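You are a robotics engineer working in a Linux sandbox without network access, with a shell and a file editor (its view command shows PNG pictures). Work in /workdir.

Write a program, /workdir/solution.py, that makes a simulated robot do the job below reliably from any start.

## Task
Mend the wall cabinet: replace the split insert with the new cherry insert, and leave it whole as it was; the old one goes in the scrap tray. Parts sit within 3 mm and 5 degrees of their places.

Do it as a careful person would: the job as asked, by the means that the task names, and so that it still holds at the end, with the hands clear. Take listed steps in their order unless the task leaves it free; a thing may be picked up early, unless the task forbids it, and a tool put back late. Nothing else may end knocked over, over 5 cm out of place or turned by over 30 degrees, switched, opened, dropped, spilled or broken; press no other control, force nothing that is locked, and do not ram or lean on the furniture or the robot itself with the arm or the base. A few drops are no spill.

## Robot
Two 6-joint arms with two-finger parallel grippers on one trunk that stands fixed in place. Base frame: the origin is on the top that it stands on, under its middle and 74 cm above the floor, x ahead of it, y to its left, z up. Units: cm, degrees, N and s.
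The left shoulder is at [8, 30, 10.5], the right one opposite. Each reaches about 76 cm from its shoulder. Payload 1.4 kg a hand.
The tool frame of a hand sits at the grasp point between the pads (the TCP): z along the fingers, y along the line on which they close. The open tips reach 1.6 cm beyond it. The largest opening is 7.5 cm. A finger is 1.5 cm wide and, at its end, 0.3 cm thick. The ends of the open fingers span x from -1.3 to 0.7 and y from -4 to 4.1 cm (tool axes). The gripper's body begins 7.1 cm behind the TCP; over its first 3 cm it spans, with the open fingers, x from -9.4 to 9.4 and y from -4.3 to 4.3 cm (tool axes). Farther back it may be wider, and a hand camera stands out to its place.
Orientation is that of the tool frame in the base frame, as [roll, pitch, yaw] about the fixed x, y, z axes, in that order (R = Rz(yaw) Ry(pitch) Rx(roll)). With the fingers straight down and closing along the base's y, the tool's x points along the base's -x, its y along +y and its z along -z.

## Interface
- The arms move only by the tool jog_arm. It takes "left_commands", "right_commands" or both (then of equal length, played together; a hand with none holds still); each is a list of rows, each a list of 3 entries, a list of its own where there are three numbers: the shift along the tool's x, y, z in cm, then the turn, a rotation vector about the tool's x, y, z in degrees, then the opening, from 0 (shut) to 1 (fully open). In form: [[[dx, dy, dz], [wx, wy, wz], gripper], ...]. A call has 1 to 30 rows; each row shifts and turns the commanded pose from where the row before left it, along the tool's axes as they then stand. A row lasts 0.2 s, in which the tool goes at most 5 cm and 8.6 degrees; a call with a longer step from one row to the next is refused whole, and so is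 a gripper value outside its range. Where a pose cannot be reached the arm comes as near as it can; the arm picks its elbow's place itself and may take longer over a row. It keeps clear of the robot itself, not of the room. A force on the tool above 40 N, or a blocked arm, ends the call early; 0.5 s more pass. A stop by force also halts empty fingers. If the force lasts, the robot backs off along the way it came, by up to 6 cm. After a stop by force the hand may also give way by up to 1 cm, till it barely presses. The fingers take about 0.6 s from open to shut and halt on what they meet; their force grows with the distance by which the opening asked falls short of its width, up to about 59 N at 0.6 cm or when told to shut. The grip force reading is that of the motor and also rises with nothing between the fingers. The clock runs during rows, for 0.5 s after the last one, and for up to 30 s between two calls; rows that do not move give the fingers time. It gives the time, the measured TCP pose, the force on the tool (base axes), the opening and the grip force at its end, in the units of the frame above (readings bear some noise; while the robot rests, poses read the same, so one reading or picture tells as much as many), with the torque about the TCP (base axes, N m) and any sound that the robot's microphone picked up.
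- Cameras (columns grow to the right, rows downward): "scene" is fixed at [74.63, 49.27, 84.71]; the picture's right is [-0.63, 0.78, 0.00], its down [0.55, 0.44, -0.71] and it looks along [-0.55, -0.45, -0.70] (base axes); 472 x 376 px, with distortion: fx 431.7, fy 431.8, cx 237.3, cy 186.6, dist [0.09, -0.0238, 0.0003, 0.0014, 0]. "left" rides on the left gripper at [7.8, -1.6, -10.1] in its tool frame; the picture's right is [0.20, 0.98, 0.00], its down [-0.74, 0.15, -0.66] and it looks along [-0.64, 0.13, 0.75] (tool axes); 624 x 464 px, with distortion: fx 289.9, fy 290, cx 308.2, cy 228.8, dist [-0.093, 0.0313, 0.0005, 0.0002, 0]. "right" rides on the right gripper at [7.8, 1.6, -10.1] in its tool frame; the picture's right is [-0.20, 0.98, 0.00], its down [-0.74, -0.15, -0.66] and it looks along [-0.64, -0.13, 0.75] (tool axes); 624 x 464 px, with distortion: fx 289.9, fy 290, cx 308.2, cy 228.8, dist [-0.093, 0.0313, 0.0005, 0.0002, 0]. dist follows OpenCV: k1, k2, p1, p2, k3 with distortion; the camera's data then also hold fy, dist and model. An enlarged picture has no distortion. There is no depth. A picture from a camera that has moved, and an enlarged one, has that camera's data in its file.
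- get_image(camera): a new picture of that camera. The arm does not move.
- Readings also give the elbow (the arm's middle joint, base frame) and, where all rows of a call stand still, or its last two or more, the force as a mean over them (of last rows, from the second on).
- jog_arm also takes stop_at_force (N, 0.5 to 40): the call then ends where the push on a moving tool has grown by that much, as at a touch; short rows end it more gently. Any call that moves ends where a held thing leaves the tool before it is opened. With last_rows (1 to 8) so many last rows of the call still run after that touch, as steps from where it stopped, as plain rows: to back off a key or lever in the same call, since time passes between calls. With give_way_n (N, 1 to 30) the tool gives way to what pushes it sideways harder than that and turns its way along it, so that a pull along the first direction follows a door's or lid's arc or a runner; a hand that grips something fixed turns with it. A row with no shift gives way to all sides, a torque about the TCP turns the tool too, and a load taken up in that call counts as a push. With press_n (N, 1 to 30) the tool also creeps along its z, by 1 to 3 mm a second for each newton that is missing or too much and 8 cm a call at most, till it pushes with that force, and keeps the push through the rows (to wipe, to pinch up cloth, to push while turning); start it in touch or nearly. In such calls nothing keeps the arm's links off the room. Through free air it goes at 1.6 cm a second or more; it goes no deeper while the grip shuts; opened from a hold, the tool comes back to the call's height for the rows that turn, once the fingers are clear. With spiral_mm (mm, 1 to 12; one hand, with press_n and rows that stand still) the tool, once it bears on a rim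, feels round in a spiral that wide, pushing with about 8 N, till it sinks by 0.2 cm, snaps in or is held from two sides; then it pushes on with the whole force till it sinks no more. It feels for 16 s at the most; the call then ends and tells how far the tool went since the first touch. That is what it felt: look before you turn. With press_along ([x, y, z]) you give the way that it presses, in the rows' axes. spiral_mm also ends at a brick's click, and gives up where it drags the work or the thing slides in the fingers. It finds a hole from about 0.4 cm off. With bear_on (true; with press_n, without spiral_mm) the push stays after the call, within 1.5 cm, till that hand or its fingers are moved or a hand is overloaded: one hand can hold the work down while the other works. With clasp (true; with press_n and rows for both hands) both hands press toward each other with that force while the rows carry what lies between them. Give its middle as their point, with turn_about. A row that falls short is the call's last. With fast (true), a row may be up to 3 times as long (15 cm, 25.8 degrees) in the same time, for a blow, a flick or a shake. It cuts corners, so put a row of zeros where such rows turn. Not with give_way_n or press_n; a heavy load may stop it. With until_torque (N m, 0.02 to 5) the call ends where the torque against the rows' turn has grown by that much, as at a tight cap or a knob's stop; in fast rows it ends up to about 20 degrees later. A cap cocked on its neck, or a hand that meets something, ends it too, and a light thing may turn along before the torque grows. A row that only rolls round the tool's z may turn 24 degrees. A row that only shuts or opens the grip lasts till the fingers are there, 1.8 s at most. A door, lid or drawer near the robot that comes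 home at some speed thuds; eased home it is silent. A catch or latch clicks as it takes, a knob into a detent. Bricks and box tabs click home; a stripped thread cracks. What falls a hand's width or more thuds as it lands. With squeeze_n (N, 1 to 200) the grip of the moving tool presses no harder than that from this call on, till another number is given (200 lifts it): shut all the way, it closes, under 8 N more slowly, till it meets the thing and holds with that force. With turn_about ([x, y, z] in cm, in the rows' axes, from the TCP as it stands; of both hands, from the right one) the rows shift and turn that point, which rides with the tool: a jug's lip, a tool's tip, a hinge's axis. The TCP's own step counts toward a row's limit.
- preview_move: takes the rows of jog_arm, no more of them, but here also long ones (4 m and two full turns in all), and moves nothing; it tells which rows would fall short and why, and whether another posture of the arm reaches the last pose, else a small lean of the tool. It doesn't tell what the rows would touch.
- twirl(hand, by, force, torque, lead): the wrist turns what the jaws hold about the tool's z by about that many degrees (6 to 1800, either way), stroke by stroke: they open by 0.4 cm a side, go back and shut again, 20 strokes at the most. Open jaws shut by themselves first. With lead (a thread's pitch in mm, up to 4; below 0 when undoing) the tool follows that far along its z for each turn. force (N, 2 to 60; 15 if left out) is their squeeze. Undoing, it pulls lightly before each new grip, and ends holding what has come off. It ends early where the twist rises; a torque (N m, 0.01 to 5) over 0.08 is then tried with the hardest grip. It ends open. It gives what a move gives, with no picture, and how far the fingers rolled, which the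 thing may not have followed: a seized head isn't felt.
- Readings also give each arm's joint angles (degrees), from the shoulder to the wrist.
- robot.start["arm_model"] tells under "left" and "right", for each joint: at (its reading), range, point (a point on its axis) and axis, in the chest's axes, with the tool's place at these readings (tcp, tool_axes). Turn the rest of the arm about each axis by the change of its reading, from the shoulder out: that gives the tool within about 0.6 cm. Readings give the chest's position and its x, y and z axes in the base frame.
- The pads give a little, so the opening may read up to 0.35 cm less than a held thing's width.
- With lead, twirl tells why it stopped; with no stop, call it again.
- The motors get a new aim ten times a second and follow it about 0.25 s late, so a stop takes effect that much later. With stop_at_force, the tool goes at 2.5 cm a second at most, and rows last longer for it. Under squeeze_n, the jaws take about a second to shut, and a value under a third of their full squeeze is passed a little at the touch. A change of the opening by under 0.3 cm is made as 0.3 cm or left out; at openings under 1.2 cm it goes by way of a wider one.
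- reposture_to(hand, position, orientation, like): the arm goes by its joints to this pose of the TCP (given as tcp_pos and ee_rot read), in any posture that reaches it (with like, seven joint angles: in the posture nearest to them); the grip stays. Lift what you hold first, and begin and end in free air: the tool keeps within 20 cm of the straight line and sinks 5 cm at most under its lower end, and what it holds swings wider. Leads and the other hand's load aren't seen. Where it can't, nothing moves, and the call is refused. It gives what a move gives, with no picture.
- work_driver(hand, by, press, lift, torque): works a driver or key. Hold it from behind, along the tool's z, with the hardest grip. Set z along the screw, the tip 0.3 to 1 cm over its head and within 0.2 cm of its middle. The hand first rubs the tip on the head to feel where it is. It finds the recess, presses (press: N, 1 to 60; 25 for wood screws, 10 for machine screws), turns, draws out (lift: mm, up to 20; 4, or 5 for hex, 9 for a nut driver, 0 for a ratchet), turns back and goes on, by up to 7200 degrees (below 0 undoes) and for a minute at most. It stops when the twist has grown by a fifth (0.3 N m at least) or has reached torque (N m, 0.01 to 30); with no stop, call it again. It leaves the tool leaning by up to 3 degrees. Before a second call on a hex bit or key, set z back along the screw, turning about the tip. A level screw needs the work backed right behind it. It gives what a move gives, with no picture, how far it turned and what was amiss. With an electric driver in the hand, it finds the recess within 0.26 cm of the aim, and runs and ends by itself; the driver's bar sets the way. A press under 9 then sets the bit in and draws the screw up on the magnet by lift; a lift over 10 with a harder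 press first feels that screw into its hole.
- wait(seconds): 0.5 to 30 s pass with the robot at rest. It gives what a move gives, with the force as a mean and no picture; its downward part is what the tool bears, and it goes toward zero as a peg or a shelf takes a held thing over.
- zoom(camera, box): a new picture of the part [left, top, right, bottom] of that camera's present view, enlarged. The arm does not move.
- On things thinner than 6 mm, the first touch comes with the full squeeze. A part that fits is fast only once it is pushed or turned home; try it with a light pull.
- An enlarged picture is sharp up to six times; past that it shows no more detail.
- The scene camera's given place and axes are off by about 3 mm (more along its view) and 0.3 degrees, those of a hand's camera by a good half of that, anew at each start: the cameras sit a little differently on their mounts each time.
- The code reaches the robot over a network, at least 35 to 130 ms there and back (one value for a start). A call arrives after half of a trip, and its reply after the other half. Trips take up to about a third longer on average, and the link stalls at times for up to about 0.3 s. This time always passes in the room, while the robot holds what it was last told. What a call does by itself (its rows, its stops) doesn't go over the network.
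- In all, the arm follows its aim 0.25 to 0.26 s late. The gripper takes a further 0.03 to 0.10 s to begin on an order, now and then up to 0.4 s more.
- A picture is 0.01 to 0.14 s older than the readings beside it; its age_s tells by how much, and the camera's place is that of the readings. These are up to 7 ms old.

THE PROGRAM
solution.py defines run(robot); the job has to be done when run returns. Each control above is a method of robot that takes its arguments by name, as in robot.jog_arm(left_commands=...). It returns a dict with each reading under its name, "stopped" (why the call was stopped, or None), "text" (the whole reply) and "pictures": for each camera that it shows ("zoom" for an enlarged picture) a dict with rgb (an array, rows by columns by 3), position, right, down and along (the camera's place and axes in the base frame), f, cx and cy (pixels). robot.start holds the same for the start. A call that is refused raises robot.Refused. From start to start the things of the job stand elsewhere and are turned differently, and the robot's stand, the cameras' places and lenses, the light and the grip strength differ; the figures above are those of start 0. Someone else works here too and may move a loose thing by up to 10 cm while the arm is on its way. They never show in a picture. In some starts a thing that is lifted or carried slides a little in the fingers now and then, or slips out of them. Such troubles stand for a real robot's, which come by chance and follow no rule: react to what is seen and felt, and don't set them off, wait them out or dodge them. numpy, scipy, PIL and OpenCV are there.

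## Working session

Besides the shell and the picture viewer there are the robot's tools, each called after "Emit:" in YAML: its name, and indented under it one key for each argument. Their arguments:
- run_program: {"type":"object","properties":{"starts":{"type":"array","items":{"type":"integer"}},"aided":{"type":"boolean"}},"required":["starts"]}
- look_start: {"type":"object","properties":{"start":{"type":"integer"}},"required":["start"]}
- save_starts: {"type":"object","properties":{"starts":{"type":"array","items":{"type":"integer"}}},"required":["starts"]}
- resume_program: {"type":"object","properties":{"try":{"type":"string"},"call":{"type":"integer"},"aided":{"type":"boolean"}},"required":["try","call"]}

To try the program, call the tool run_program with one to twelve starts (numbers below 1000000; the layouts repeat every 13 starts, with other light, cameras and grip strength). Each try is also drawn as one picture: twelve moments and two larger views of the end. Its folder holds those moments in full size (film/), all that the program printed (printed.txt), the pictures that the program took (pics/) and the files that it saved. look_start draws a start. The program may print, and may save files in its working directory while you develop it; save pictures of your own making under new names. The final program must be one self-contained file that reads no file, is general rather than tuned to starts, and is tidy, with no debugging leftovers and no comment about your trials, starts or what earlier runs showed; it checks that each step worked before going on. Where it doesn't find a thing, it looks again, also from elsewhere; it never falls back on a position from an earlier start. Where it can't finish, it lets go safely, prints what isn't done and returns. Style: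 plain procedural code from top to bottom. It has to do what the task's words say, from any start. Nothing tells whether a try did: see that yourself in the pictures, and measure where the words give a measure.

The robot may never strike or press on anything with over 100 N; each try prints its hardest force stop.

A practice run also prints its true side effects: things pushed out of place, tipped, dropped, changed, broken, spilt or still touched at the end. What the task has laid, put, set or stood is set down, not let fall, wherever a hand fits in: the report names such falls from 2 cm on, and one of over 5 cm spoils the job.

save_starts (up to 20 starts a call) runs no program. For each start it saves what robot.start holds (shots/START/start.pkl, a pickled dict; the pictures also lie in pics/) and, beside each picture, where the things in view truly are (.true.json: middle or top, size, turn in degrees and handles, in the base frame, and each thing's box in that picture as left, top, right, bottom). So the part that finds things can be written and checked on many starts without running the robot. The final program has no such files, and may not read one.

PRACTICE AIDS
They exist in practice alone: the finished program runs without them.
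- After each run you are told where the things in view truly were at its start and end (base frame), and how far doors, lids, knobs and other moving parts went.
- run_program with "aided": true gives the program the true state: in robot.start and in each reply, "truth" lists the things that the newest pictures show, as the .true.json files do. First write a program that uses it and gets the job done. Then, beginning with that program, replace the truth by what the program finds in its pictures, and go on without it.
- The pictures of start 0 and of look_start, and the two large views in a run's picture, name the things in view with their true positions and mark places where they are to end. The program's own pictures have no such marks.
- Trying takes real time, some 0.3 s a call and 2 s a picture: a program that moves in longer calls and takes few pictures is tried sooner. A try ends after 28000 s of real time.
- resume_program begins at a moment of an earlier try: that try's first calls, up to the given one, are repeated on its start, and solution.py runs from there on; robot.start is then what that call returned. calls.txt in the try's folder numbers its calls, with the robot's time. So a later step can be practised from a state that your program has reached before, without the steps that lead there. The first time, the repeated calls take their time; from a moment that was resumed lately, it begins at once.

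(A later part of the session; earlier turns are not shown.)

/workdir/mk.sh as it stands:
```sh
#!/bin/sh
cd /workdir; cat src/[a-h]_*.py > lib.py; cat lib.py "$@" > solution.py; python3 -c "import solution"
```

```bash
cd /workdir && cat src/f_hand.py
```

```text
# ---------------------------------------------------------------- handling

OPENING = 3.5
# For each kind of part: where the fingers may pinch it (x, choices of y and of z), its thickness there, the lift that
# frees it, the stations at which it is lined up over its seat (y, z, roll, tolerance), the heights to which it is then
# lowered straight, and the height from which its joints take it by themselves.
HANDLING = {
    "board": {"pinch": (4.6, (-1, 0, 1), (2.8,)), "thick": 1.2, "lift": 4.0, "home": 0.4,
              "stations": ((0, 1.65, 0, 0.2), (0, 1.05, 0, 0.07)), "heights": (0,)},
    "rail": {"pinch": (0, (-4, -2.5, 2.5, 4), (1.85,)), "thick": 1.2, "lift": 4.5, "home": 0.4,
             "stations": ((0.3, 3.4, 2.2, 0.2), (0.3, 2.5, 2.2, 0.3), (-0.08, 2.45, 2.2, 0.08), (0, 1.35, 0, 0.07)),
             "heights": (0,)},
    "insert": {"pinch": (0, (-1.5, 0, 1), (5.0, 5.4)), "thick": 0.4, "lift": 8.6, "home": 0.9,
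               "stations": ((0, 7.95, 0, 0.1), (0, 6.65, 0, 0.07)), "heights": (5.4, 0)},
}


def handling(w, name):
    return HANDLING[w["things"][name]["kind"]]


def raised(T, height):
    return T @ pose((0, 0, height))


def lift_at(w, name, T):
    """How far the part has to rise to come free of this place."""
    return handling(w, name)["lift"] if T[2, 3] > 8 else 3.5


def plan_grip(w, hand, name, places):
    """The tool's pose on the part that suits all these places best, and the arm's postures there.

    The fingers close across the part's faces, lean along it, and pinch nothing else.
    """
    x, shifts, heights = handling(w, name)["pinch"]
    choices = np.array([(y, z, tilt, turn) for y in shifts for z in heights for tilt in range(0, 55, 3) for turn in (-90, 90)])
    G = np.array([pose((x, y, z), rot((0, 0, turn)) @ rot((0, 180 - tilt, 0))) for y, z, tilt, turn in choices])
    cost, postures = 0.3 * np.abs(choices[:, 0]) + 0.02 * np.abs(choices[:, 2] - 35), []
    for T in places:
        (Q, low), (above, high) = (solve(w["arm"][hand], A @ G) for A in (T, raised(T, lift_at(w, name, T) + 1)))
        room = np.minimum(close_clearance(w, hand, Q, OPENING, solids_of(w, name) + [(T, body_of(w, name)["boxes"])]),
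                          close_clearance(w, hand, Q, handling(w, name)["thick"], solids_of(w, name)))
        margin = np.minimum(low, high)
        cost += np.clip(14 - margin, 0, 30) / 6 + 4 * np.maximum(0, 0.6 - room)
        cost += (10 if postures else 100) * ((margin < 0) | (room < 0))
        postures += [Q, above]
    if cost.min() > 100:
        raise Setback("the %s hand finds no grip on the %s" % (hand, name))
    return G[cost.argmin()], np.array(postures)[:, cost.argmin()]


def glance(w, name, *hands):
    """Looks at a thing with the scene camera and these hands."""
    observe(w, name, [take(w, hand) for hand in hands] + [take(w, "scene", span(w, base_of(w, name), 5))])


def measure_hold(w, hand, name, *watchers):
    """Sees how the part lies in the fingers, where it may have slid."""
    doubt(w, name, SLID)
    glance(w, name, hand, *watchers)
    if not make_out(w, name):
        raise Setback("the %s is not made out in the fingers" % name)


def fetch(w, hand, name, goals):
    """Grips the part and lifts it free."""
    watchers = [other(hand)] if base_of(w, name) == "carcass" else []
    w["source"] = dict(w["things"][name])
    thick, lift = handling(w, name)["thick"], lift_at(w, name, place_of(w, name))
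    set_grip(w, hand, OPENING)
    for _ in range(4):
        T = place_of(w, name)
        G = plan_grip(w, hand, name, [T] + goals)[0]
        go(w, hand, raised(T, 0.4 * lift + 2.6) @ G)
        glance(w, name, hand, *watchers)
        if not make_out(w, name):
            raise Lost("the %s is not where it was" % name)
        if norm(untwist(inv(T) @ place_of(w, name)) * (1, 1, 1, 0.2, 0.2, 0.2)) < 1.2:
            break
    else:
        raise Setback("the %s does not stay in place" % name)
    T = place_of(w, name)
    glide(w, hand, [raised(T, 2) @ G, T @ G], 1.0)
    settle(w, hand, T @ G)
    set_grip(w, hand, 0)
    if not max(thick - 0.4, 0.15) < gap(w, hand) < thick + 0.3:
        set_grip(w, hand, OPENING)
        glide(w, hand, [raised(T, 5) @ G])
        raise Setback("the fingers missed the %s" % name)
    w["source"] = dict(w["things"][name])
    note(w, name, hand, inv(tool(w, hand)) @ T, GRIPPED)
    G = inv(T) @ tool(w, hand)
    glide(w, hand, [raised(T, 1) @ G], 0.5)
    settle(w, hand, raised(T, 1) @ G, 0.2, 1)
    glide(w, hand, [raised(T, lift) @ G], 1.0)
    doubt(w, "carcass", NUDGED if watchers else STILL)
    measure_hold(w, hand, name, *watchers)
    doubt(w, "carcass", STILL)
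    stuck = watchers and came_along(w, w["last"][name] @ inv(T))
    if stuck:
        touch_down(w, hand, name, T)
        release(w, hand, name, w["source"]["on"], w["source"]["at"], GRIPPED)
        raise Setback("the %s came up with the %s" % (stuck, name))


def came_along(w, move):
    """A part of the cabinet that the last look shows to have made that move, if there is one."""
    for name in riders(w, "carcass"):
        stayed, moved = (edge_score(w, name, T) for T in (w["last"][name], move @ w["last"][name]))
        if moved > max(stayed + 0.1, 0.45):
            return name
    return None


def carrying(w, name, T):
    """The tool's pose that brings the held part to T."""
    return T @ inv(w["things"][name]["at"])


def touch_down(w, hand, name, T):
    """Lowers the held part to T, and on until what is under it bears it."""
    glide(w, hand, [shifted(carrying(w, name, T), (0, 0, 0.4))], 0.5)
    Q = solve(w["arm"][hand], carrying(w, name, T), angles(w, hand))[0]
    follow(w, hand, chain(w["ideal"][hand], Q)[0], 0.3, 1.0, 1)
    for _ in range(4):
        height = reading(w, hand)[2, 3]
        follow(w, hand, [shifted(w["aim"][hand], (0, 0, -0.4))], 0.2, rest=1)
        if height - reading(w, hand)[2, 3] < 0.15:
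            break


def release(w, hand, name, on, T, spread):
    """Opens the fingers, with the part now at T on that thing, and lifts them off it."""
    note(w, name, on, T, spread)
    set_grip(w, hand, OPENING)
    glide(w, hand, [shifted(tool(w, hand), (0, 0, 5))], 1.5)


def park(w, hand, name, on, T):
    """Stands the held part at T on that thing, or on the bench."""
    go(w, hand, shifted(carrying(w, name, place_of(w, on) @ T if on else T), (0, 0, 4)))
    measure_hold(w, hand, name)
    if on:
        glance(w, on, hand)
    touch_down(w, hand, name, place_of(w, on) @ T if on else T)
    release(w, hand, name, on, T, NUDGED)
    glance(w, name, hand)
    doubt(w, name, RESTING)


def bare_place(w, hand, name, G, least):
    """The roomiest bare place, with at least that much to spare, at which the hand gripping at G can stand the part."""
    taken = ~w["bare"]
    for foot in [w["arm"][side]["point"][0] for side in HANDS] + [np.zeros(3)]:
        taken |= norm(BENCH[..., :2] - foot[:2], axis=2) < 9
    for thing in set(w["things"]) - set(riders(w, name)):
        taken |= box_distance(BENCH, place_of(w, thing), body_of(w, thing)["bounds"]) < 2
    room = np.subtract(*(cv2.distanceTransform(cells.astype(np.uint8), cv2.DIST_L2, 5) for cells in (~taken, taken)))

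    def room_at(P):
        return room[tuple((P[..., k] - BENCH[0, 0, k]).round().astype(int).clip(0, room.shape[k] - 1) for k in (0, 1))]

    (x0, y0, _), (x1, y1, _) = body_of(w, name)["bounds"]
    spots = BENCH[(room > x1 + least - 1) & (BENCH[..., 0] > 3) & (BENCH[..., 0] < 44)]
    if not len(spots):
        return None
    places = twists(np.array([(*spot, 0, 0, turn) for spot in spots for turn in range(-180, 180, 10)]))
    places = places[room_at(placed(places, np.array([(0, y0 + x1, 0), (0, y1 - x1, 0)]))).min(1) > x1 + least - 1]
    spare = room_at(placed(places, np.mgrid[x0:x1:5j, y0:y1:13j, 0:1].reshape(3, -1).T))
    merit = np.minimum(spare.min(1), 3) + 2 * np.minimum(spare, 4).mean(1)
    merit -= 0.1 * np.maximum(0, norm(places[:, :3, 3] - w["arm"][hand]["point"][0], axis=1) - 35)
    merit += 0.2 * np.minimum(box_distance(places[:, :3, 3], place_of(w, "carcass"), SHAPES["carcass"]["bounds"]), 22)
    k = np.argsort(-merit)[:1500]
    k = k[spare[k].min(1) >= least]
    if not len(k):
        return None
    (Q, low), (_, high) = (solve(w["arm"][hand], pose((0, 0, z)) @ places[k] @ G) for z in (0, 6))
    solids = [(T, [bounds]) for T, bounds in obstacles(w) if bounds[1, 2] > 1.5]
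    ease = np.minimum(np.minimum(low, high) / 5, close_clearance(w, hand, Q, OPENING, solids) - 0.5)
    return places[k[np.argmax(merit[k] + np.minimum(ease, 2.5) - 99 * (ease <= 0))]] if ease.max() > 0 else None


def find_parking(w, hand, name, G):
    """Looks over the bench on this hand's side till it shows a bare place for the part."""
    for x, y, side, rise, least in ((18, 50, 0, 75, 2), (8, 50, 45, 65, 2), (26, 48, 0, 50, 1), (15, 40, 90, 60, -2)):
        spot = bare_place(w, hand, name, G, 2)
        if spot is None:
            face(w, hand, flat(x, y * w["arm"][hand]["side"], 0), corners(box(-15, 15, -10, 10, 0, 0)), side, rise, 38)
            views = [take(w, hand), take(w, "scene")]
            learn(w, views)
            map_bench(w, views)
            spot = bare_place(w, hand, name, G, least)
        if spot is not None:
            return spot
    raise Setback("there is no bare place for the %s" % name)


def tray_stand(w, hand, name, G):
    """The best pose in which to stand an insert, gripped at G, aslant at a wall of the tray, and its pose once it lies."""
    ways = [way for way in product((-1, 1), (0, 180), (55, 62, 70), (-1, -0.4, 0, 0.4, 1), (-8, 0, 8), (-8, 0, 8))
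            if abs(way[3] + way[0] * way[4] / 8) < 1.5]
    feet = np.array([place_of(w, "tray") @ flat((abs(yaw) / 10 - 3.7) * side, y, yaw, 0.5) for side, _, _, y, yaw, _ in ways])
    stands = feet @ [pose((0, 0, abs(roll) / 10), rot((0, side * (90 - slope), 0)) @ rot((roll, 0, 0)) @ rot((0, 0, turn)))
                     for side, turn, slope, _, _, roll in ways]
    side, turn, slope, y, yaw, roll = np.transpose(ways)
    away, ease = side[:, None] * feet[:, :3, 0], np.full(len(ways), 10)
    for d in (0 * away, 0 * away + 4.5 * UP, 4 * away):
        Q, margin = solve(w["arm"][hand], twists(np.c_[d, 0 * d]) @ stands @ G)
        ease = np.min([ease, margin, 15 * close_clearance(w, hand, Q, 4, solids_of(w, name, "tray"))], axis=0)
    k = np.argmax(ease - 0.1 * slope - np.abs(y) - 0.25 * np.abs(yaw) - 0.35 * np.abs(roll))
    return stands[k], feet[k] @ pose(0.1 * UP, rot((0, 90 * side[k], 0)) @ rot((0, 0, turn[k])))


def lay_in_tray(w, hand, name):
    """Stands the insert aslant at one wall of the tray and lets it down along the lower finger."""
    for _ in range(3):
        before = place_of(w, "tray")
        stand, _ = tray_stand(w, hand, name, inv(w["things"][name]["at"]))
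        go(w, hand, shifted(carrying(w, name, stand), 4.5 * UP))
        measure_hold(w, hand, name)
        doubt(w, "tray", NUDGED)
        glance(w, "tray", hand)
        doubt(w, "tray", STILL)
        if norm(before[:3, 3] - place_of(w, "tray")[:3, 3]) < 1.5:
            break
    stand, lying = tray_stand(w, hand, name, inv(w["things"][name]["at"]))
    G, away = carrying(w, name, stand), lying[:3, 2]
    if norm(untwist(inv(tool(w, hand)) @ G)[3:]) > 20:
        go(w, hand, shifted(G, 4.5 * UP))
    glide(w, hand, [shifted(G, 3 * UP)], 1.0)
    settle(w, hand, shifted(G, 3 * UP), 0.15)
    glide(w, hand, [G], 0.5)
    if norm(tool(w, hand)[:3, 3] - G[:3, 3]) > 0.6:
        raise Setback("the %s has not come down into the tray" % name)
    tip = apply(tool(w, hand), (-0.5, 0, 1.7)) - 2 * np.sign(stand[2, 0]) * stand[:3, 0] - lying[:3, 3]
    note(w, name, "tray", inv(place_of(w, "tray")) @ lying, (0.1, 0.7, 0.5, 4, 2, 0.5))
    w["source"] = dict(w["things"][name])
    set_grip(w, hand, 4)
    G = shifted(tool(w, hand), (7.3 - tip @ away) * away + (1.3 - tip[2]) * UP)
    glide(w, hand, [G], 0.5)
    glide(w, hand, [shifted(G, 3.5 * UP + 0.5 * away)], 1.5)
    if not lies_in_tray(w, hand, name):
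        raise Lost("the %s is not seen in the tray" % name)


def lies_in_tray(w, hand, name):
    """Looks into the tray for the insert and its split."""
    for side, rise in ((0, 65), (70, 60)):
        face(w, hand, flat(*place_of(w, "tray")[:2, 3], 0), corners(box(-9, 9, -9, 9, 0, 2)), side, rise, 28)
        glance(w, name, hand)
        low = np.abs(apply(w["things"][name]["at"], (0, 0, 3.45))) < (2.5, 3, 2.2)
        if low.all() and seen(w, name)[1] > 0.4 and max(crack_depths(w, w["views"], name), default=0) > 0.3:
            doubt(w, name, RESTING)
            return True
    return False


def seat_of(w, seat):
    """Where a part belongs. An insert goes by the grooves of the muntin and the stile, which have some play."""
    T = place_of(w, "carcass") @ SEATS[seat]
    if "insert" not in seat:
        return T
    side = np.sign(SEATS[seat][1, 3])
    a = apply(place_of(w, "muntin"), (0, 0.7 * side, 5.8))
    b = apply(place_of(w, seat.replace("insert", "stile")), (0, -0.8, 14.4))
    return flat(*(a + b)[:2] / 2, np.degrees(np.arctan2(*(side * (b - a))[1::-1])) - 90, T[2, 3])


def watch_seat(w, hand, name, seat, places):
    """Places the other hand where it sees the joints of this seat and leaves room for the work."""
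    planned = plan_grip(w, hand, name, places)[1]
    y = SEATS[seat][1, 3]
    if "insert" in seat:
        face(w, other(hand), place_of(w, "carcass"), corners(box(4.6, 4.6, y - 8, y + 8, 16, 23)), 25, 35, 24, planned)
    else:
        face(w, other(hand), place_of(w, "carcass"), corners(box(-6, 6, -16, 16, 10, 23)), 45, 15, 32, planned)


def peer(w, hand, name, seat):
    """Looks closely at the joints; gives the part's offset from its seat."""
    C, watcher, y = place_of(w, "carcass"), other(hand), SEATS[seat][1, 3]
    side = w["arm"][watcher]["side"]
    if "insert" in seat:
        details = [(watcher, box(3.6, 5.6, end - 2.5, end + 2.5, 16, 21)) for end in (y - 5.75, y + 5.75)]
        details.append((hand, box(2.6, 6.6, y + 5.75 * side - 3, y + 5.75 * side + 3, 15.5, 21.5)))
    else:
        details = [(watcher, box(2.6, 6.6, -2 * side, -16 * side, 17, 23)), (watcher, box(-2, 6, 10 * side, 16 * side, 17, 23))]
    views = [take(w, hand), take(w, watcher), take(w, "scene", apply(C, corners(box(-6, 6, -16, 16, 6, 27))))]
    observe(w, "carcass", views + [take(w, camera, apply(C, corners(b))) for camera, b in details])
    if not make_out(w, name):
        raise (Setback if w["things"][name]["on"] == hand else Lost)("the %s is not made out at its seat" % name)
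    return untwist(inv(seat_of(w, seat)) @ w["last"][name])


def line_up(w, hand, name, seat, y, z, roll, tolerance):
    """Corrects and looks until the held part hangs at this station over its seat; gives its offset from the seat."""
    length, station = body_of(w, name)["bounds"][1, 1], np.array([0, y, z, roll, 0, 0])
    for look in range(5):
        glide(w, hand, [seat_of(w, seat) @ twist(station) @ inv(w["last"][name]) @ tool(w, hand)], 0.4)
        d = peer(w, hand, name, seat) - station
        across, upward = abs(d[0]) + np.radians(abs(d[5])) * length, abs(d[2]) + np.radians(abs(d[3])) * length
        if max(across, abs(d[1]), upward / 3) < tolerance * (1 + 0.2 * look) and upward < 0.45:
            break
        if d[2] > 0.2 and upward > (0.55 if look else 0.9):
            raise Setback("the %s has caught on the way in" % name)
    return d + station


def misfit(w, name, d):
    """How far the part's farthest corner lies from its place, for that offset."""
    P = corners(body_of(w, name)["bounds"])
    return norm(apply(twist(d), P) - P, axis=1).max()


def fit(w, hand, name, seat):
    """Lines the held part up with its joints, lowers it into them and presses it home."""
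    way = handling(w, name)
    G = carrying(w, name, raised(seat_of(w, seat), way["lift"] + 0.9))
    if norm(tool(w, hand)[:2, 3] - G[:2, 3]) < 2.5:
        glide(w, hand, [shifted(tool(w, hand), (G[2, 3] - tool(w, hand)[2, 3]) * UP), G], 1.0)
    else:
        go(w, hand, G)
    measure_hold(w, hand, name, other(hand))
    for station in way["stations"]:
        d = line_up(w, hand, name, seat, *station)
    for height in way["heights"]:
        glide(w, hand, [shifted(tool(w, hand), (height - d[2]) * UP)], 0.8 if d[2] - height > 2 else 0.3)
        d = peer(w, hand, name, seat)
        if d[2] > height + (0.4 if height else way["home"]):
            raise Setback("the %s did not go in" % name)
    follow(w, hand, [shifted(reading(w, hand), -0.6 * UP)], 0.3, 1.0, 1)
    release(w, hand, name, "carcass", SEATS[seat], GRIPPED)
    w["source"] = dict(w["things"][name])
    if misfit(w, name, peer(w, hand, name, seat)) > 0.25:
        raise Setback("the %s does not sit right" % name)
    note(w, name, "carcass", SEATS[seat], SEATED)


def regain(w, hand, name):
    """Finds a part that has slipped out of the fingers."""
    source = w["source"]
    note(w, name, source["on"], source["at"], (0.3, 0.4, 0.4, 1.5, 3, 1.5))
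    set_grip(w, hand, OPENING)
    glide(w, hand, [shifted(tool(w, hand), (0, 0, 3))])
    views = [take(w, camera) for camera in ("scene", *HANDS)]
    learn(w, views + [take(w, "scene", span(w, name, 8))])
    doubt(w, name, GRIPPED)
    if seen(w, name)[1] < 0.45:
        raise Trouble("the %s fell and was not found" % name)


def move_part(w, hand, name, goals, finish):
    """Fetches the part and finishes with it as told, and starts again where a step has not worked."""
    lost = False
    for _ in range(7):
        try:
            if lost:
                regain(w, hand, name)
                lost = False
            if w["things"][name]["on"] != hand:
                fetch(w, hand, name, goals())
            return finish()
        except Setback as setback:
            print("Trying again: %s." % setback)
            lost = lost or isinstance(setback, Lost)
    raise Trouble("the %s could not be brought to its place" % name)
```

```bash
cd /workdir && cat src/g_job.py src/z_dev.py; ls runs | tail -20; du -sh runs; df -h . | tail -1
```

```text
# ---------------------------------------------------------------- the job

def find_all(w):
    find_cabinet(w)
    w["split"] = study_cabinet(w)
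    find_supplies(w)
    w["fitter"] = "left" if place_of(w, "rack")[1, 3] > 0 else "right"
    w["porter"] = other(w["fitter"])
    find_new_insert(w, w["fitter"])


def take_off_board(w):
    hand = w["porter"]
    spot = find_parking(w, hand, "board", plan_grip(w, hand, "board", [place_of(w, "board")])[0])
    watch_seat(w, hand, "board", "board", [place_of(w, "board")])
    move_part(w, hand, "board", lambda: [spot], lambda: park(w, hand, "board", None, spot))


def take_off_rail(w):
    hand, spot = w["porter"], pose((-1.5, 0, 1.2))
    move_part(w, hand, "rail", lambda: [place_of(w, "board") @ spot], lambda: park(w, hand, "rail", "board", spot))


def scrap_split_insert(w):
    hand, name = w["fitter"], w["split"]
    watch_seat(w, hand, name, name, [place_of(w, name)])
    stand, _ = tray_stand(w, hand, name, plan_grip(w, hand, name, [place_of(w, name)])[0])
    move_part(w, hand, name, lambda: [stand], lambda: lay_in_tray(w, hand, name))


def put_in(w, hand, name, seat):
    move_part(w, hand, name, lambda: [seat_of(w, seat)], lambda: fit(w, hand, name, seat))


def fit_new_insert(w):
    put_in(w, w["fitter"], "new insert", w["split"])


def put_back_rail(w):
    watch_seat(w, w["porter"], "rail", "rail", [seat_of(w, "rail")])
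    put_in(w, w["porter"], "rail", "rail")


def put_back_board(w):
    put_in(w, w["porter"], "board", "board")


def inspect(w):
    """Takes the hands away and sees that every part of the cabinet sits in its place."""
    for hand in HANDS:
        face(w, hand, place_of(w, "carcass"), corners(box(-6, 6, -16, 16, 8, 22)), 35, 30, 34)
    seats = dict(SEATS, **{"new insert": SEATS[w["split"]]})
    parts = riders(w, "carcass")[1:]
    for name in parts:
        doubt(w, name, GRIPPED)
    glance(w, "carcass", *HANDS)
    for name in parts:
        count, share = seen(w, name)
        if misfit(w, name, untwist(inv(seats[name]) @ w["things"][name]["at"])) > 0.35 or count > 30 and share < 0.3:
            raise Trouble("the %s is not seen in its place" % name)


STEPS = [("find the cabinet, the new insert and the tray", find_all), ("take off the top board", take_off_board),
         ("take off the top rail", take_off_rail), ("lay the split insert in the tray", scrap_split_insert),
         ("fit the new insert", fit_new_insert), ("put back the top rail", put_back_rail),
         ("put back the top board", put_back_board), ("see that the cabinet is whole", inspect)]


def run(robot):
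    w = begin(robot)
    for number, (_, step) in enumerate(STEPS):
        try:
            step(w)
        except Trouble as trouble:
            print("Stopped: %s. Not done: %s." % (trouble, "; ".join(title for title, _ in STEPS[number:])))
            return
    print("The cabinet is mended.")


# ---- dev hooks
import pickle, time, traceback, resource
np.set_printoptions(precision=2, suppress=True, linewidth=200)
import builtins
def log(*a):
    with open("log.txt", "a") as f: builtins.print(*a, file=f)
def print(*a):
    builtins.print(*a); log(*a)
_N, _C, _S = [0], [0], [None]
def _short(n): return n[:3] if " " not in n else n[0] + n.split()[1][:2]
_route = route
def route(w, hand, goal, keep):
    Q = _route(w, hand, goal, keep)
    if Q is None: log("   no route at keep", keep)
    return Q
def _keep(w):
    keep = {k: v for k, v in w.items() if k not in ("robot", "lens", "views")}
    keep["now"] = {k: v for k, v in w["now"].items() if k != "pictures"}
    return keep
_interpret = interpret
def interpret(w, views):
    out = _interpret(w, views); _S[0] = out[2]; return out
_learn = learn
def learn(w, views, fit=None):
    _N[0] += 1
    slim = [{k: v for k, v in view.items() if type(k) is str and k != "tone"} for view in views]
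    for v in slim: v["rgb"] = cv2.imencode(".jpg", v["rgb"], [1, 97])[1]; v["free"] = cv2.imencode(".png", v["free"].astype(np.uint8))[1]
    blob = pickle.dumps((_keep(w), slim))
    before = {h: tool(w, h) for h in HANDS}
    t0 = time.process_time()
    fit = fit or interpret(w, views); _S[0] = fit[2]; _learn(w, views, fit)
    pickle.dump((blob, w["last"]), open("look%03d.pkl" % _N[0], "wb"))
    txt = " L%03d t%.0f c%d %.1fs" % (_N[0], w["now"]["t"], _C[0], time.process_time() - t0)
    for c in sorted({v["camera"] for v in views}):
        txt += " %s%d/%.2f" % (c[0].upper(), *tally(_S[0], views, list(w["things"]), c))
        if c in HANDS:
            d = untwist(inv(before[c]) @ w["last"][c] @ inv(w["mount"][c])); txt += "(%.1f,%.1f)" % (norm(d[:3]), norm(d[3:]))
    log(txt, "|", " ".join("%s%d/%.2f" % (_short(n), c, s) for n, (c, s) in w["fit"].items() if c > 12 and ("stile" not in n and n != "muntin")))
_call = call
def call(w, name, **args):
    _C[0] += 1
    r = _call(w, name, **args)
    if r.get("stopped"): print("   STOP c%d" % _C[0], r["stopped"][:110])
    if name == "jog_arm" and not r.get("stopped") and "out of reach" in r["text"]: log("   SHORT c%d" % _C[0], r["text"].split("arm can:")[1][:110].replace("\n", " "))
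    for k in r:
        if "sound" in k or "heard" in k: print("   SOUND c%d" % _C[0], k, r[k])
    return r
def _loud(name, show):
    f = globals()[name]
    def g(*a, **k):
        r = f(*a, **k); log("   " + name, show(r, *a)); return r
    globals()[name] = g
def _p(T): return untwist(T).round(2)
_loud("tray_stand", lambda r, w, *a: _p(inv(place_of(w, "tray")) @ r[0]))
_loud("peer", lambda r, *a: r)
_loud("seek", lambda r, w, v, name, *a: (name, r, _p(place_of(w, name))))
_loud("sweep", lambda r, *a: [(round(float(s), 2), *np.r_[T[:2, 3], heading(T)].round(1).tolist()) for s, T in r])
_loud("crack_depths", lambda r, w, v, n: (n, np.array(r)))
_loud("bare_place", lambda r, *a: r is not None and _p(r))
_loud("plan_grip", lambda r, w, h, n, p: (n, r[0][:3, 3], round(float(np.degrees(np.arccos(-r[0][2, 2])))), leeway(w["arm"][h], r[1]).round()))
_loud("find_new_insert", lambda r, w, v: _p(w["things"]["new insert"]["at"]))
_loud("inspect", lambda r, w: {_short(n): round(float(misfit(w, n, untwist(inv(SEATS.get(n, SEATS[w["split"]])) @ w["things"][n]["at"]))), 2) for n in riders(w, "carcass")[1:]})
STEPS[-1] = (STEPS[-1][0], inspect)
_loud("release", lambda r, w, h, n, *a: (n, "c%d" % _C[0]))
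_measure = measure_hold
def measure_hold(w, hand, name, *a):
    A = w["things"][name]["at"]; _measure(w, hand, name, *a); log("   hold", name, _p(inv(A) @ w["things"][name]["at"]), "gap", gap(w, hand))
def checkpoint(w, tag):
    pickle.dump((dict(_keep(w), lens=w["lens"]), _C[0], _N[0]), open("cp_%s.pkl" % tag, "wb")); log("== step", tag, "call", _C[0], "t", w["now"]["t"], "MB", resource.getrusage(0).ru_maxrss // 1024)
def restore(robot, path):
    w, _C[0], _N[0] = pickle.load(open("/workdir/runs/" + path, "rb")); w["robot"] = robot
    print("resumed off by", [_p(inv(reading(w, h)) @ reading({"now": robot.start}, h)) for h in HANDS]); w["now"] = robot.start
    return w
RESUME, LAST = None, 99
def run(robot):
    w = restore(robot, "%s/cp_%d.pkl" % RESUME) if RESUME else begin(robot)
    for number, (title, step) in enumerate(STEPS):
        if number < (RESUME[1] if RESUME else 0) or number > LAST: continue
        checkpoint(w, number)
        try: step(w)
        except Exception:
            print("FAILED", title, traceback.format_exc()[-300:]); checkpoint(w, "end"); return
    checkpoint(w, "end")
    print("DONE"); log({n: np.r_[place_of(w, n)[:3, 3], heading(place_of(w, n))].round(1).tolist() for n in ("carcass", "tray", "rack")})
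017_start1
017_start5
017_start6
017_start7
017_start8
017_start9
018_start200
018_start201
018_start202
018_start203
018_start204
018_start205
018_start206
018_start207
018_start208
018_start209
018_start210
018_start211
019_start210
020_start13
2.4G	runs
/dev/vda        252G  3.9G   78G   5% /
```

```bash
cd /workdir && ./mk.sh src/z_dev.py
```

```text
(no output)
```

Emit:
run_program:
  starts: [221,223,227,233,229,228]

```text
start 221: the program ran to its end; ended at 200 s after 61 calls; force stops 0; side effects: none; picture: runs/021_start221/film.png
truly, at the start (base frame, cm): wall cabinet carcass middle [18.6, -2.9, 10.7], turned 97.0 degrees; long rail middle [23.2, -2.4, 2.2], turned 97.0 degrees; long rail middle [23.2, -2.4, 19.6], turned 97.0 degrees; tenoned rail middle [23.2, -2.4, 10.9], turned 97.0 degrees; long stile middle [24.8, -15.5, 10.9], turned -83.0 degrees; short muntin middle [23.2, -2.4, 6.6], turned 97.0 degrees; long stile middle [21.6, 10.7, 10.9], turned 97.0 degrees; short muntin middle [23.2, -2.4, 15.2], turned 97.0 degrees; cherry insert middle [24.0, -8.9, 6.5], turned 97.0 degrees; cherry insert middle [22.4, 4.1, 6.5], turned 97.0 degrees; cherry insert middle [24.0, -8.9, 15.1], turned 97.0 degrees; cherry insert middle [29.0, 22.2, 3.7], turned 90.0 degrees; cabinet top board middle [18.6, -2.9, 22.4], turned 97.0 degrees; split insert middle [22.4, 4.1, 15.1], turned 97.0 degrees; scrap tray top [21.7, 36.5, 0.4], turned 90.0 degrees; scrap tray middle [21.7, 36.5, 1.1], turned 90.0 degrees
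truly, at the end (base frame, cm): wall cabinet carcass middle [18.6, -3.0, 10.7], turned 97.0 degrees; long rail middle [23.2, -2.4, 2.2], turned 97.0 degrees; long rail middle [23.2, -2.4, 19.6], turned 97.0 degrees; tenoned rail middle [23.2, -2.4, 10.9], turned 97.0 degrees; long stile middle [24.8, -15.5, 10.9], turned -83.0 degrees; short muntin middle [23.2, -2.4, 6.6], turned 97.0 degrees; long stile middle [21.6, 10.7, 10.9], turned 97.0 degrees; short muntin middle [23.2, -2.4, 15.2], turned 97.0 degrees; cherry insert middle [24.0, -8.9, 6.5], turned 97.0 degrees; cherry insert middle [22.4, 4.1, 6.5], turned 97.0 degrees; cherry insert middle [24.0, -8.9, 15.1], turned 97.0 degrees; cherry insert middle [29.0, 22.2, 3.7], turned 90.0 degrees; shelf unit middle [17.2, 3.6, 5.8], turned 97.0 degrees; cabinet top board middle [16.0, -55.9, 1.9], turned -1.0 degrees; split insert middle [22.4, 4.1, 15.1], turned 97.0 degrees; scrap tray top [21.7, 36.5, 0.4], turned 90.0 degrees
   STOP c55 stopped in row 5 (right hand): the held thing left the tool; the commanded pose is now the measured one
   SOUND c55 heard thud
Trying again: the right hand lost its hold.
FAILED take off the top board ^^^^^^^^^^^^^^^^^^^^^^^^^^^^^^^^^^^^^^^^^^^^^^^
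  File "solution.py", line 1550, in move_part
    regain(w, hand, name)
    ~~~~~~^^^^^^^^^^^^^^^
  File "solution.py", line 1541, in regain
    raise Trouble("the %s fell and was not found" % name)
<run_path>.Trouble: the board fell and was not found

start 223: the program ran to its end; ended at 685 s after 362 calls; force stops 0; side effects: none; picture: runs/021_start223/film.png
truly, at the start (base frame, cm): wall cabinet carcass middle [20.1, -3.5, 10.7], turned 92.0 degrees; long rail middle [24.7, -3.4, 2.2], turned 92.0 degrees; long rail middle [24.7, -3.4, 19.6], turned 92.0 degrees; tenoned rail middle [24.7, -3.4, 10.9], turned 92.0 degrees; short muntin middle [24.7, -3.4, 6.6], turned 92.0 degrees; long stile middle [24.3, 9.8, 10.9], turned 92.0 degrees; short muntin middle [24.7, -3.4, 15.2], turned 92.0 degrees; cherry insert middle [24.9, -9.9, 6.5], turned 92.0 degrees; cherry insert middle [24.5, 3.2, 6.5], turned 92.0 degrees; cherry insert middle [24.9, -9.9, 15.1], turned 92.0 degrees; cherry insert middle [29.0, 22.2, 3.7], turned 90.0 degrees; cabinet top board middle [20.1, -3.5, 22.4], turned 92.0 degrees; split insert middle [24.5, 3.2, 15.1], turned 92.0 degrees; scrap tray top [21.7, 36.5, 0.4], turned 90.0 degrees; scrap tray middle [21.7, 36.5, 1.1], turned 90.0 degrees; duster middle [15.0, 63.9, 1.9], its own corners [[3.6, 60.3, 0.1], [13.1, 63.7, 0.1], [24.8, 75.0, 0.1], [16.6, 56.1, 0.1]], 27% lying open
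truly, at the end (base frame, cm): wall cabinet carcass middle [20.0, -3.5, 10.7], turned 92.0 degrees; long rail middle [24.6, -3.4, 2.2], turned 92.0 degrees; long rail middle [24.6, -3.4, 19.6], turned 92.0 degrees; tenoned rail middle [24.6, -3.4, 10.9], turned 92.0 degrees; long stile middle [25.0, -16.6, 10.9], turned -87.0 degrees; short muntin middle [24.6, -3.4, 6.6], turned 92.0 degrees; long stile middle [24.2, 9.8, 10.9], turned 90.0 degrees; short muntin middle [24.6, -3.5, 15.2], turned 92.0 degrees; cherry insert middle [24.8, -10.0, 6.5], turned 92.0 degrees; cherry insert middle [24.4, 3.1, 6.5], turned 92.0 degrees; cherry insert middle [24.8, -10.0, 15.1], turned 92.0 degrees; cherry insert middle [24.4, 3.1, 15.1], turned 92.0 degrees; cabinet top board middle [20.0, -3.5, 22.4], turned 92.0 degrees; split insert middle [22.7, 36.2, 0.6], turned 173.0 degrees; scrap tray top [21.7, 36.5, 0.4], turned 90.0 degrees; scrap tray middle [21.7, 36.5, 1.1], turned 90.0 degrees
DONE

start 227: the program ran to its end; ended at 397 s after 186 calls; force stops 0; side effects: wc insert split is still touched; picture: runs/021_start227/film.png
truly, at the start (base frame, cm): wall cabinet carcass middle [17.8, -7.3, 10.7], turned 104.0 degrees; long rail middle [22.3, -6.2, 2.2], turned 104.0 degrees; long rail middle [22.3, -6.2, 19.6], turned 104.0 degrees; tenoned rail middle [22.3, -6.2, 10.9], turned 104.0 degrees; long stile middle [25.6, -18.9, 10.9], turned -76.0 degrees; short muntin middle [22.3, -6.2, 6.6], turned 104.0 degrees; long stile middle [19.0, 6.6, 10.9], turned 104.0 degrees; short muntin middle [22.3, -6.2, 15.2], turned 104.0 degrees; cherry insert middle [23.9, -12.5, 6.5], turned 104.0 degrees; cherry insert middle [20.6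, 0.2, 6.5], turned 104.0 degrees; cherry insert middle [23.9, -12.5, 15.1], turned 104.0 degrees; cherry insert middle [29.0, 22.2, 3.7], turned 90.0 degrees; cabinet top board middle [17.8, -7.3, 22.4], turned 104.0 degrees; split insert middle [20.6, 0.2, 15.1], turned 104.0 degrees; scrap tray top [21.7, 36.5, 0.4], turned 90.0 degrees; scrap tray middle [21.7, 36.5, 1.1], turned 90.0 degrees
truly, at the end (base frame, cm): wall cabinet carcass middle [17.9, -7.4, 10.7], turned 105.0 degrees; long rail middle [22.3, -6.2, 2.2], turned 105.0 degrees; long rail middle [15.5, -54.2, 2.7], turned 0.0 degrees; tenoned rail middle [22.3, -6.3, 10.9], turned 105.0 degrees; long stile middle [25.6, -19.0, 10.9], turned -76.0 degrees; short muntin middle [22.3, -6.2, 6.6], turned 105.0 degrees; long stile middle [19.0, 6.5, 10.9], turned 103.0 degrees; short muntin middle [22.3, -6.3, 15.2], turned 106.0 degrees; cherry insert middle [23.9, -12.6, 6.5], turned 105.0 degrees; cherry insert middle [20.7, 0.1, 6.5], turned 105.0 degrees; cherry insert middle [24.0, -12.6, 15.1], turned 105.0 degrees; cherry insert middle [29.0, 22.2, 3.7], turned 90.0 degrees; shelf unit middle [15.6, -1.1, 5.8], turned 105.0 degrees; cabinet top board middle [15.5, -55.6, 1.9], turned 0.0 degrees; split insert middle [22.9, 34.2, 3.3], turned 173.0 degrees; scrap tray top [21.8, 36.0, 0.4], turned 88.0 degrees
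Trying again: the left insert has not come down into the tray.
Trying again: the left insert has not come down into the tray.
Trying again: the left insert has not come down into the tray.
Trying again: the left insert has not come down into the tray.
Trying again: the left insert has not come down into the tray.
Trying again: the left insert has not come down into the tray.
Trying again: the left insert has not come down into the tray.
FAILED lay the split insert in the tray bda: lay_in_tray(w, hand, name))
    ~~~~~~~~~^^^^^^^^^^^^^^^^^^^^^^^^^^^^^^^^^^^^^^^^^^^^^^^^^^^^^^^^^^^^^^^^^^^^
  File "solution.py", line 1558, in move_part
    raise Trouble("the %s could not be brought to its place" % name)
<run_path>.Trouble: the left insert could not be brought to its place

start 233: the program ran to its end; ended at 690 s after 351 calls; force stops 0; side effects: none; picture: runs/021_start233/film.png
truly, at the start (base frame, cm): wall cabinet carcass middle [18.3, -3.2, 10.7], turned 88.0 degrees; long rail middle [22.9, -3.3, 2.2], turned 88.0 degrees; long rail middle [22.9, -3.3, 19.6], turned 88.0 degrees; tenoned rail middle [22.9, -3.3, 10.9], turned 88.0 degrees; long stile middle [22.5, -16.5, 10.9], turned -92.0 degrees; short muntin middle [22.9, -3.3, 6.6], turned 88.0 degrees; long stile middle [23.3, 9.9, 10.9], turned 88.0 degrees; short muntin middle [22.9, -3.3, 15.2], turned 88.0 degrees; cherry insert middle [22.7, -9.9, 6.5], turned 88.0 degrees; cherry insert middle [23.1, 3.2, 6.5], turned 88.0 degrees; cherry insert middle [22.7, -9.9, 15.1], turned 88.0 degrees; cherry insert middle [29.0, 22.2, 3.7], turned 90.0 degrees; cabinet top board middle [18.3, -3.2, 22.4], turned 88.0 degrees; split insert middle [23.1, 3.2, 15.1], turned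 88.0 degrees; scrap tray top [21.7, 36.5, 0.4], turned 90.0 degrees; scrap tray middle [21.7, 36.5, 1.1], turned 90.0 degrees
truly, at the end (base frame, cm): wall cabinet carcass middle [18.3, -3.3, 10.7], turned 88.0 degrees; long rail middle [22.9, -3.4, 2.2], turned 88.0 degrees; long rail middle [22.9, -3.4, 19.6], turned 88.0 degrees; tenoned rail middle [22.9, -3.5, 10.9], turned 88.0 degrees; long stile middle [22.5, -16.6, 10.9], turned -92.0 degrees; short muntin middle [22.9, -3.5, 6.6], turned 88.0 degrees; long stile middle [23.3, 9.8, 10.9], turned 87.0 degrees; short muntin middle [22.9, -3.4, 15.2], turned 89.0 degrees; cherry insert middle [22.7, -10.0, 6.5], turned 89.0 degrees; cherry insert middle [23.1, 3.1, 6.5], turned 89.0 degrees; cherry insert middle [22.7, -10.0, 15.1], turned 88.0 degrees; cherry insert middle [23.1, 3.1, 15.1], turned 88.0 degrees; cabinet top board middle [18.3, -3.3, 22.4], turned 88.0 degrees; split insert middle [22.4, 36.2, 0.6], turned -179.0 degrees; scrap tray top [21.8, 37.2, 0.4], turned 91.0 degrees; scrap tray middle [21.8, 37.2, 1.1], turned 91.0 degrees
DONE

start 229: the program ran to its end; ended at 641 s after 379 calls; force stops 0; side effects: none; picture: runs/021_start229/film.png
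truly, at the start (base frame, cm): wall cabinet carcass middle [17.7, -0.5, 10.7], turned 67.0 degrees; long rail middle [21.9, -2.3, 2.2], turned 67.0 degrees; long rail middle [21.9, -2.3, 19.6], turned 67.0 degrees; tenoned rail middle [21.9, -2.3, 10.9], turned 67.0 degrees; short muntin middle [21.9, -2.3, 6.6], turned 67.0 degrees; long stile middle [27.1, 9.8, 10.9], turned 67.0 degrees; short muntin middle [21.9, -2.3, 15.2], turned 67.0 degrees; cherry insert middle [19.3, -8.3, 6.5], turned 67.0 degrees; cherry insert middle [24.5, 3.7, 6.5], turned 67.0 degrees; cherry insert middle [19.3, -8.3, 15.1], turned 67.0 degrees; cherry insert middle [34.0, 27.2, 3.7], turned 90.0 degrees; cabinet top board middle [17.7, -0.5, 22.4], turned 67.0 degrees; split insert middle [24.5, 3.7, 15.1], turned 67.0 degrees; scrap tray top [26.7, 41.5, 0.4], turned 90.0 degrees; scrap tray middle [26.7, 41.5, 1.1], turned 90.0 degrees; cotton rag middle [62.0, -68.5, 14.3], its own corners [[74.4, -55.6, 14.1], [50.3, -55.8, 14.2], [49.8, -81.3, 14.1], [74.5, -81.4, 14.2]], 96% lying open
truly, at the end (base frame, cm): wall cabinet carcass middle [17.5, -0.9, 10.7], turned 66.0 degrees; long rail middle [21.7, -2.7, 2.2], turned 66.0 degrees; long rail middle [21.8, -2.7, 19.6], turned 66.0 degrees; tenoned rail middle [21.7, -2.7, 10.9], turned 66.0 degrees; long stile middle [16.5, -14.8, 10.9], turned -112.0 degrees; short muntin middle [21.7, -2.7, 6.6], turned 66.0 degrees; long stile middle [27.0, 9.4, 10.9], turned 65.0 degrees; short muntin middle [21.7, -2.7, 15.2], turned 66.0 degrees; cherry insert middle [19.1, -8.7, 6.5], turned 66.0 degrees; cherry insert middle [24.3, 3.3, 6.5], turned 66.0 degrees; cherry insert middle [19.1, -8.7, 15.1], turned 66.0 degrees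; cherry insert middle [24.3, 3.2, 15.1], turned 66.0 degrees; cabinet top board middle [17.6, -0.9, 22.4], turned 66.0 degrees; split insert middle [26.7, 40.6, 0.6], turned 180.0 degrees; scrap tray top [26.7, 41.6, 0.4], turned 90.0 degrees; scrap tray middle [26.7, 41.6, 1.1], turned 90.0 degrees
DONE

start 228: the program ran to its end; ended at 621 s after 357 calls; force stops 0; side effects: none; picture: runs/021_start228/film.png
truly, at the start (base frame, cm): wall cabinet carcass middle [16.4, 2.3, 10.7], turned 73.0 degrees; cherry insert middle [34.0, 27.2, 3.7], turned 90.0 degrees; shelf unit middle [17.7, 8.9, 5.8], turned 73.0 degrees; cabinet top board middle [16.4, 2.3, 22.4], turned 73.0 degrees; scrap tray middle [26.7, 41.5, 1.1], turned 90.0 degrees; cotton rag middle [62.0, -68.5, 14.3], its own corners [[74.4, -55.6, 14.1], [50.3, -55.8, 14.2], [49.8, -81.3, 14.1], [74.5, -81.4, 14.2]], 96% lying open
truly, at the end (base frame, cm): wall cabinet carcass middle [16.3, 1.9, 10.7], turned 73.0 degrees; long rail middle [20.7, 0.5, 2.2], turned 73.0 degrees; long rail middle [20.7, 0.5, 19.6], turned 73.0 degrees; tenoned rail middle [20.6, 0.5, 10.9], turned 73.0 degrees; long stile middle [16.7, -12.1, 10.9], turned -106.0 degrees; short muntin middle [20.7, 0.5, 6.6], turned 73.0 degrees; long stile middle [24.6, 13.1, 10.9], turned 71.0 degrees; short muntin middle [20.6, 0.5, 15.2], turned 73.0 degrees; cherry insert middle [18.7, -5.7, 6.5], turned 73.0 degrees; cherry insert middle [22.6, 6.7, 6.5], turned 73.0 degrees; cherry insert middle [18.7, -5.7, 15.1], turned 73.0 degrees; cherry insert middle [22.6, 6.7, 15.1], turned 73.0 degrees; shelf unit middle [17.7, 8.4, 5.8], turned 73.0 degrees; cabinet top board middle [16.2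, 1.9, 22.4], turned 73.0 degrees; split insert middle [26.9, 40.6, 0.6], turned 180.0 degrees; scrap tray top [26.8, 41.6, 0.4], turned 90.0 degrees
DONE
```

```bash
cd /workdir && cat runs/021_start221/log.txt | tail -22; tail -12 runs/021_start221/calls.txt | cut -c1-200; grep -h "MB" runs/021_*/log.txt | awk '{print $NF}' | sort -n | tail -2; grep -c "SHORT\|no route" runs/021_*/log.txt
```

```text
   plan_grip ('board', array([4.6, 0. , 2.8]), 48, array([29., 17.]))
   bare_place False
 L009 t144 c33 1.3s R14/0.92(0.0,0.0) S588/0.77 | car217/0.73 boa154/0.69 rai21/0.92 rac118/0.89 tra13/0.66 nin24/0.88
   bare_place [ 15. -55.   0.   0.   0. -90.]
   plan_grip ('board', array([4.6, 0. , 2.8]), 48, array([29., 17.]))
   plan_grip ('board', array([4.6, 0. , 2.8]), 48, array([29., 17., 24., 24.]))
 L010 t162 c41 0.1s L1118/0.71(0.2,0.3) R172/0.76(0.2,0.5) S760/0.87 | car778/0.80 boa754/0.72 rai92/0.96 rac115/0.88 nin57/0.74
 L011 t175 c52 0.0s L1315/0.70(0.1,0.1) R101/0.90(0.1,0.1) S910/0.87 | car983/0.78 boa692/0.75 rai286/0.70 rac82/0.93 nin41/0.68
   hold board [-0.   -0.02 -0.06 -0.05 -0.54 -0.24] gap 1.16
   STOP c55 stopped in row 5 (right hand): the held thing left the tool; the commanded pose is now the measured one
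   SOUND c55 heard thud
Trying again: the right hand lost its hold.
 L012 t199 c61 5.2s L1112/0.61(0.0,0.0) R0/0.00(0.0,0.0) S1302/0.70 | car1004/0.76 boa744/0.36 rai134/0.92 rac136/0.84 tra72/0.80 nin57/0.78
FAILED take off the top board ^^^^^^^^^^^^^^^^^^^^^^^^^^^^^^^^^^^^^^^^^^^^^^^
  File "solution.py", line 1550, in move_part
    regain(w, hand, name)
    ~~~~~~^^^^^^^^^^^^^^^
  File "solution.py", line 1541, in regain
    raise Trouble("the %s fell and was not found" % name)
<run_path>.Trouble: the board fell and was not found

== step end call 61 t 199.2 MB 258
50 175.0 s get_image
51 175.1 s get_image
52 175.2 s zoom
53 188.7 s jog_arm
54 195.3 s jog_arm
55 196.8 s jog_arm
56 198.0 s jog_arm
57 199.2 s jog_arm
58 199.3 s get_image
59 199.4 s get_image
60 199.5 s get_image
61 199.6 s zoom
292
292
runs/021_start221/log.txt:0
runs/021_start223/log.txt:0
runs/021_start227/log.txt:2
runs/021_start228/log.txt:0
runs/021_start229/log.txt:0
runs/021_start233/log.txt:0
```

View /workdir/runs/021_start221/film.png

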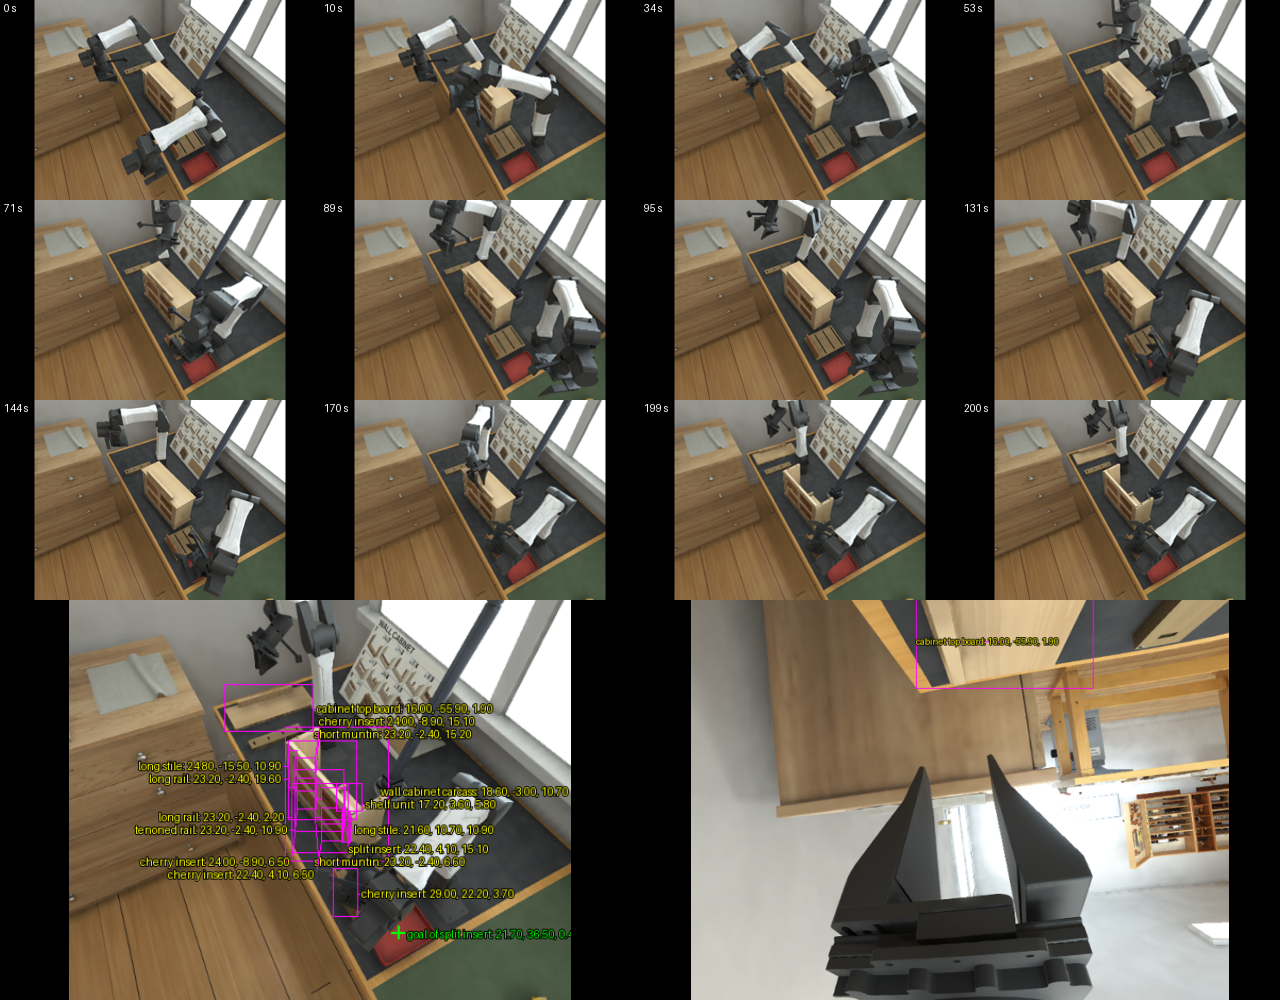

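```bash
cd /workdir && cat st.py; python3 st.py 021_start221 right 11 12; ls runs/021_start221 runs/021_start221/film; cat runs/021_start221/printed.txt
```

```text
import sys,numpy as np,lib as S
from lk import load
np.set_printoptions(precision=2,suppress=True,linewidth=200)
run=sys.argv[1];hand=sys.argv[2]
for n in sys.argv[3:]:
    w,v,P=load(run,n)
    held=S.riders(w,hand)[1:]
    print(n,'tool',S.tool(w,hand)[:3,3],'aim-read',(w['aim'][hand]-S.reading(w,hand))[:3,3],S.untwist(S.inv(S.reading(w,hand))@w['aim'][hand])[3:],'q',S.angles(w,hand),'F',w['now'][hand+'_contact_force'],*[(k,S.untwist(P[k])) for k in held])
11 tool [22.94 -2.33 27.45] aim-read [-0.14  0.3   1.12] [ 0.35 -2.44 -0.66] q [ 44.7  -6.8  83.3  69.   54.4 -42.2] F [-1.5, -1.0, -6.3] ('board', array([18.27, -2.89, 24.53, -0.9 , -0.82,  6.29]))
12 tool [ 15.87 -60.13  14.63] aim-read [-0.05 -0.02  0.33] [ 0.2  -0.02 -0.27] q [-88.6   4.4 100.5  70.1  42.1 -87.8] F [-0.2, 1.5, -0.5]
runs/021_start221:
calls.txt
cp_0.pkl
cp_1.pkl
cp_end.pkl
film
film.png
log.txt
look001.pkl
look002.pkl
look003.pkl
look004.pkl
look005.pkl
look006.pkl
look007.pkl
look008.pkl
look009.pkl
look010.pkl
look011.pkl
look012.pkl
pics
printed.txt
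solution.py

runs/021_start221/film:
00_0s.png
01_10s.png
02_34s.png
03_53s.png
04_71s.png
05_89s.png
06_95s.png
07_131s.png
08_144s.png
09_170s.png
10_199s.png
11_200s.png
   STOP c55 stopped in row 5 (right hand): the held thing left the tool; the commanded pose is now the measured one
   SOUND c55 heard thud
Trying again: the right hand lost its hold.
FAILED take off the top board ^^^^^^^^^^^^^^^^^^^^^^^^^^^^^^^^^^^^^^^^^^^^^^^
  File "solution.py", line 1550, in move_part
    regain(w, hand, name)
    ~~~~~~^^^^^^^^^^^^^^^
  File "solution.py", line 1541, in regain
    raise Trouble("the %s fell and was not found" % name)
<run_path>.Trouble: the board fell and was not found
```

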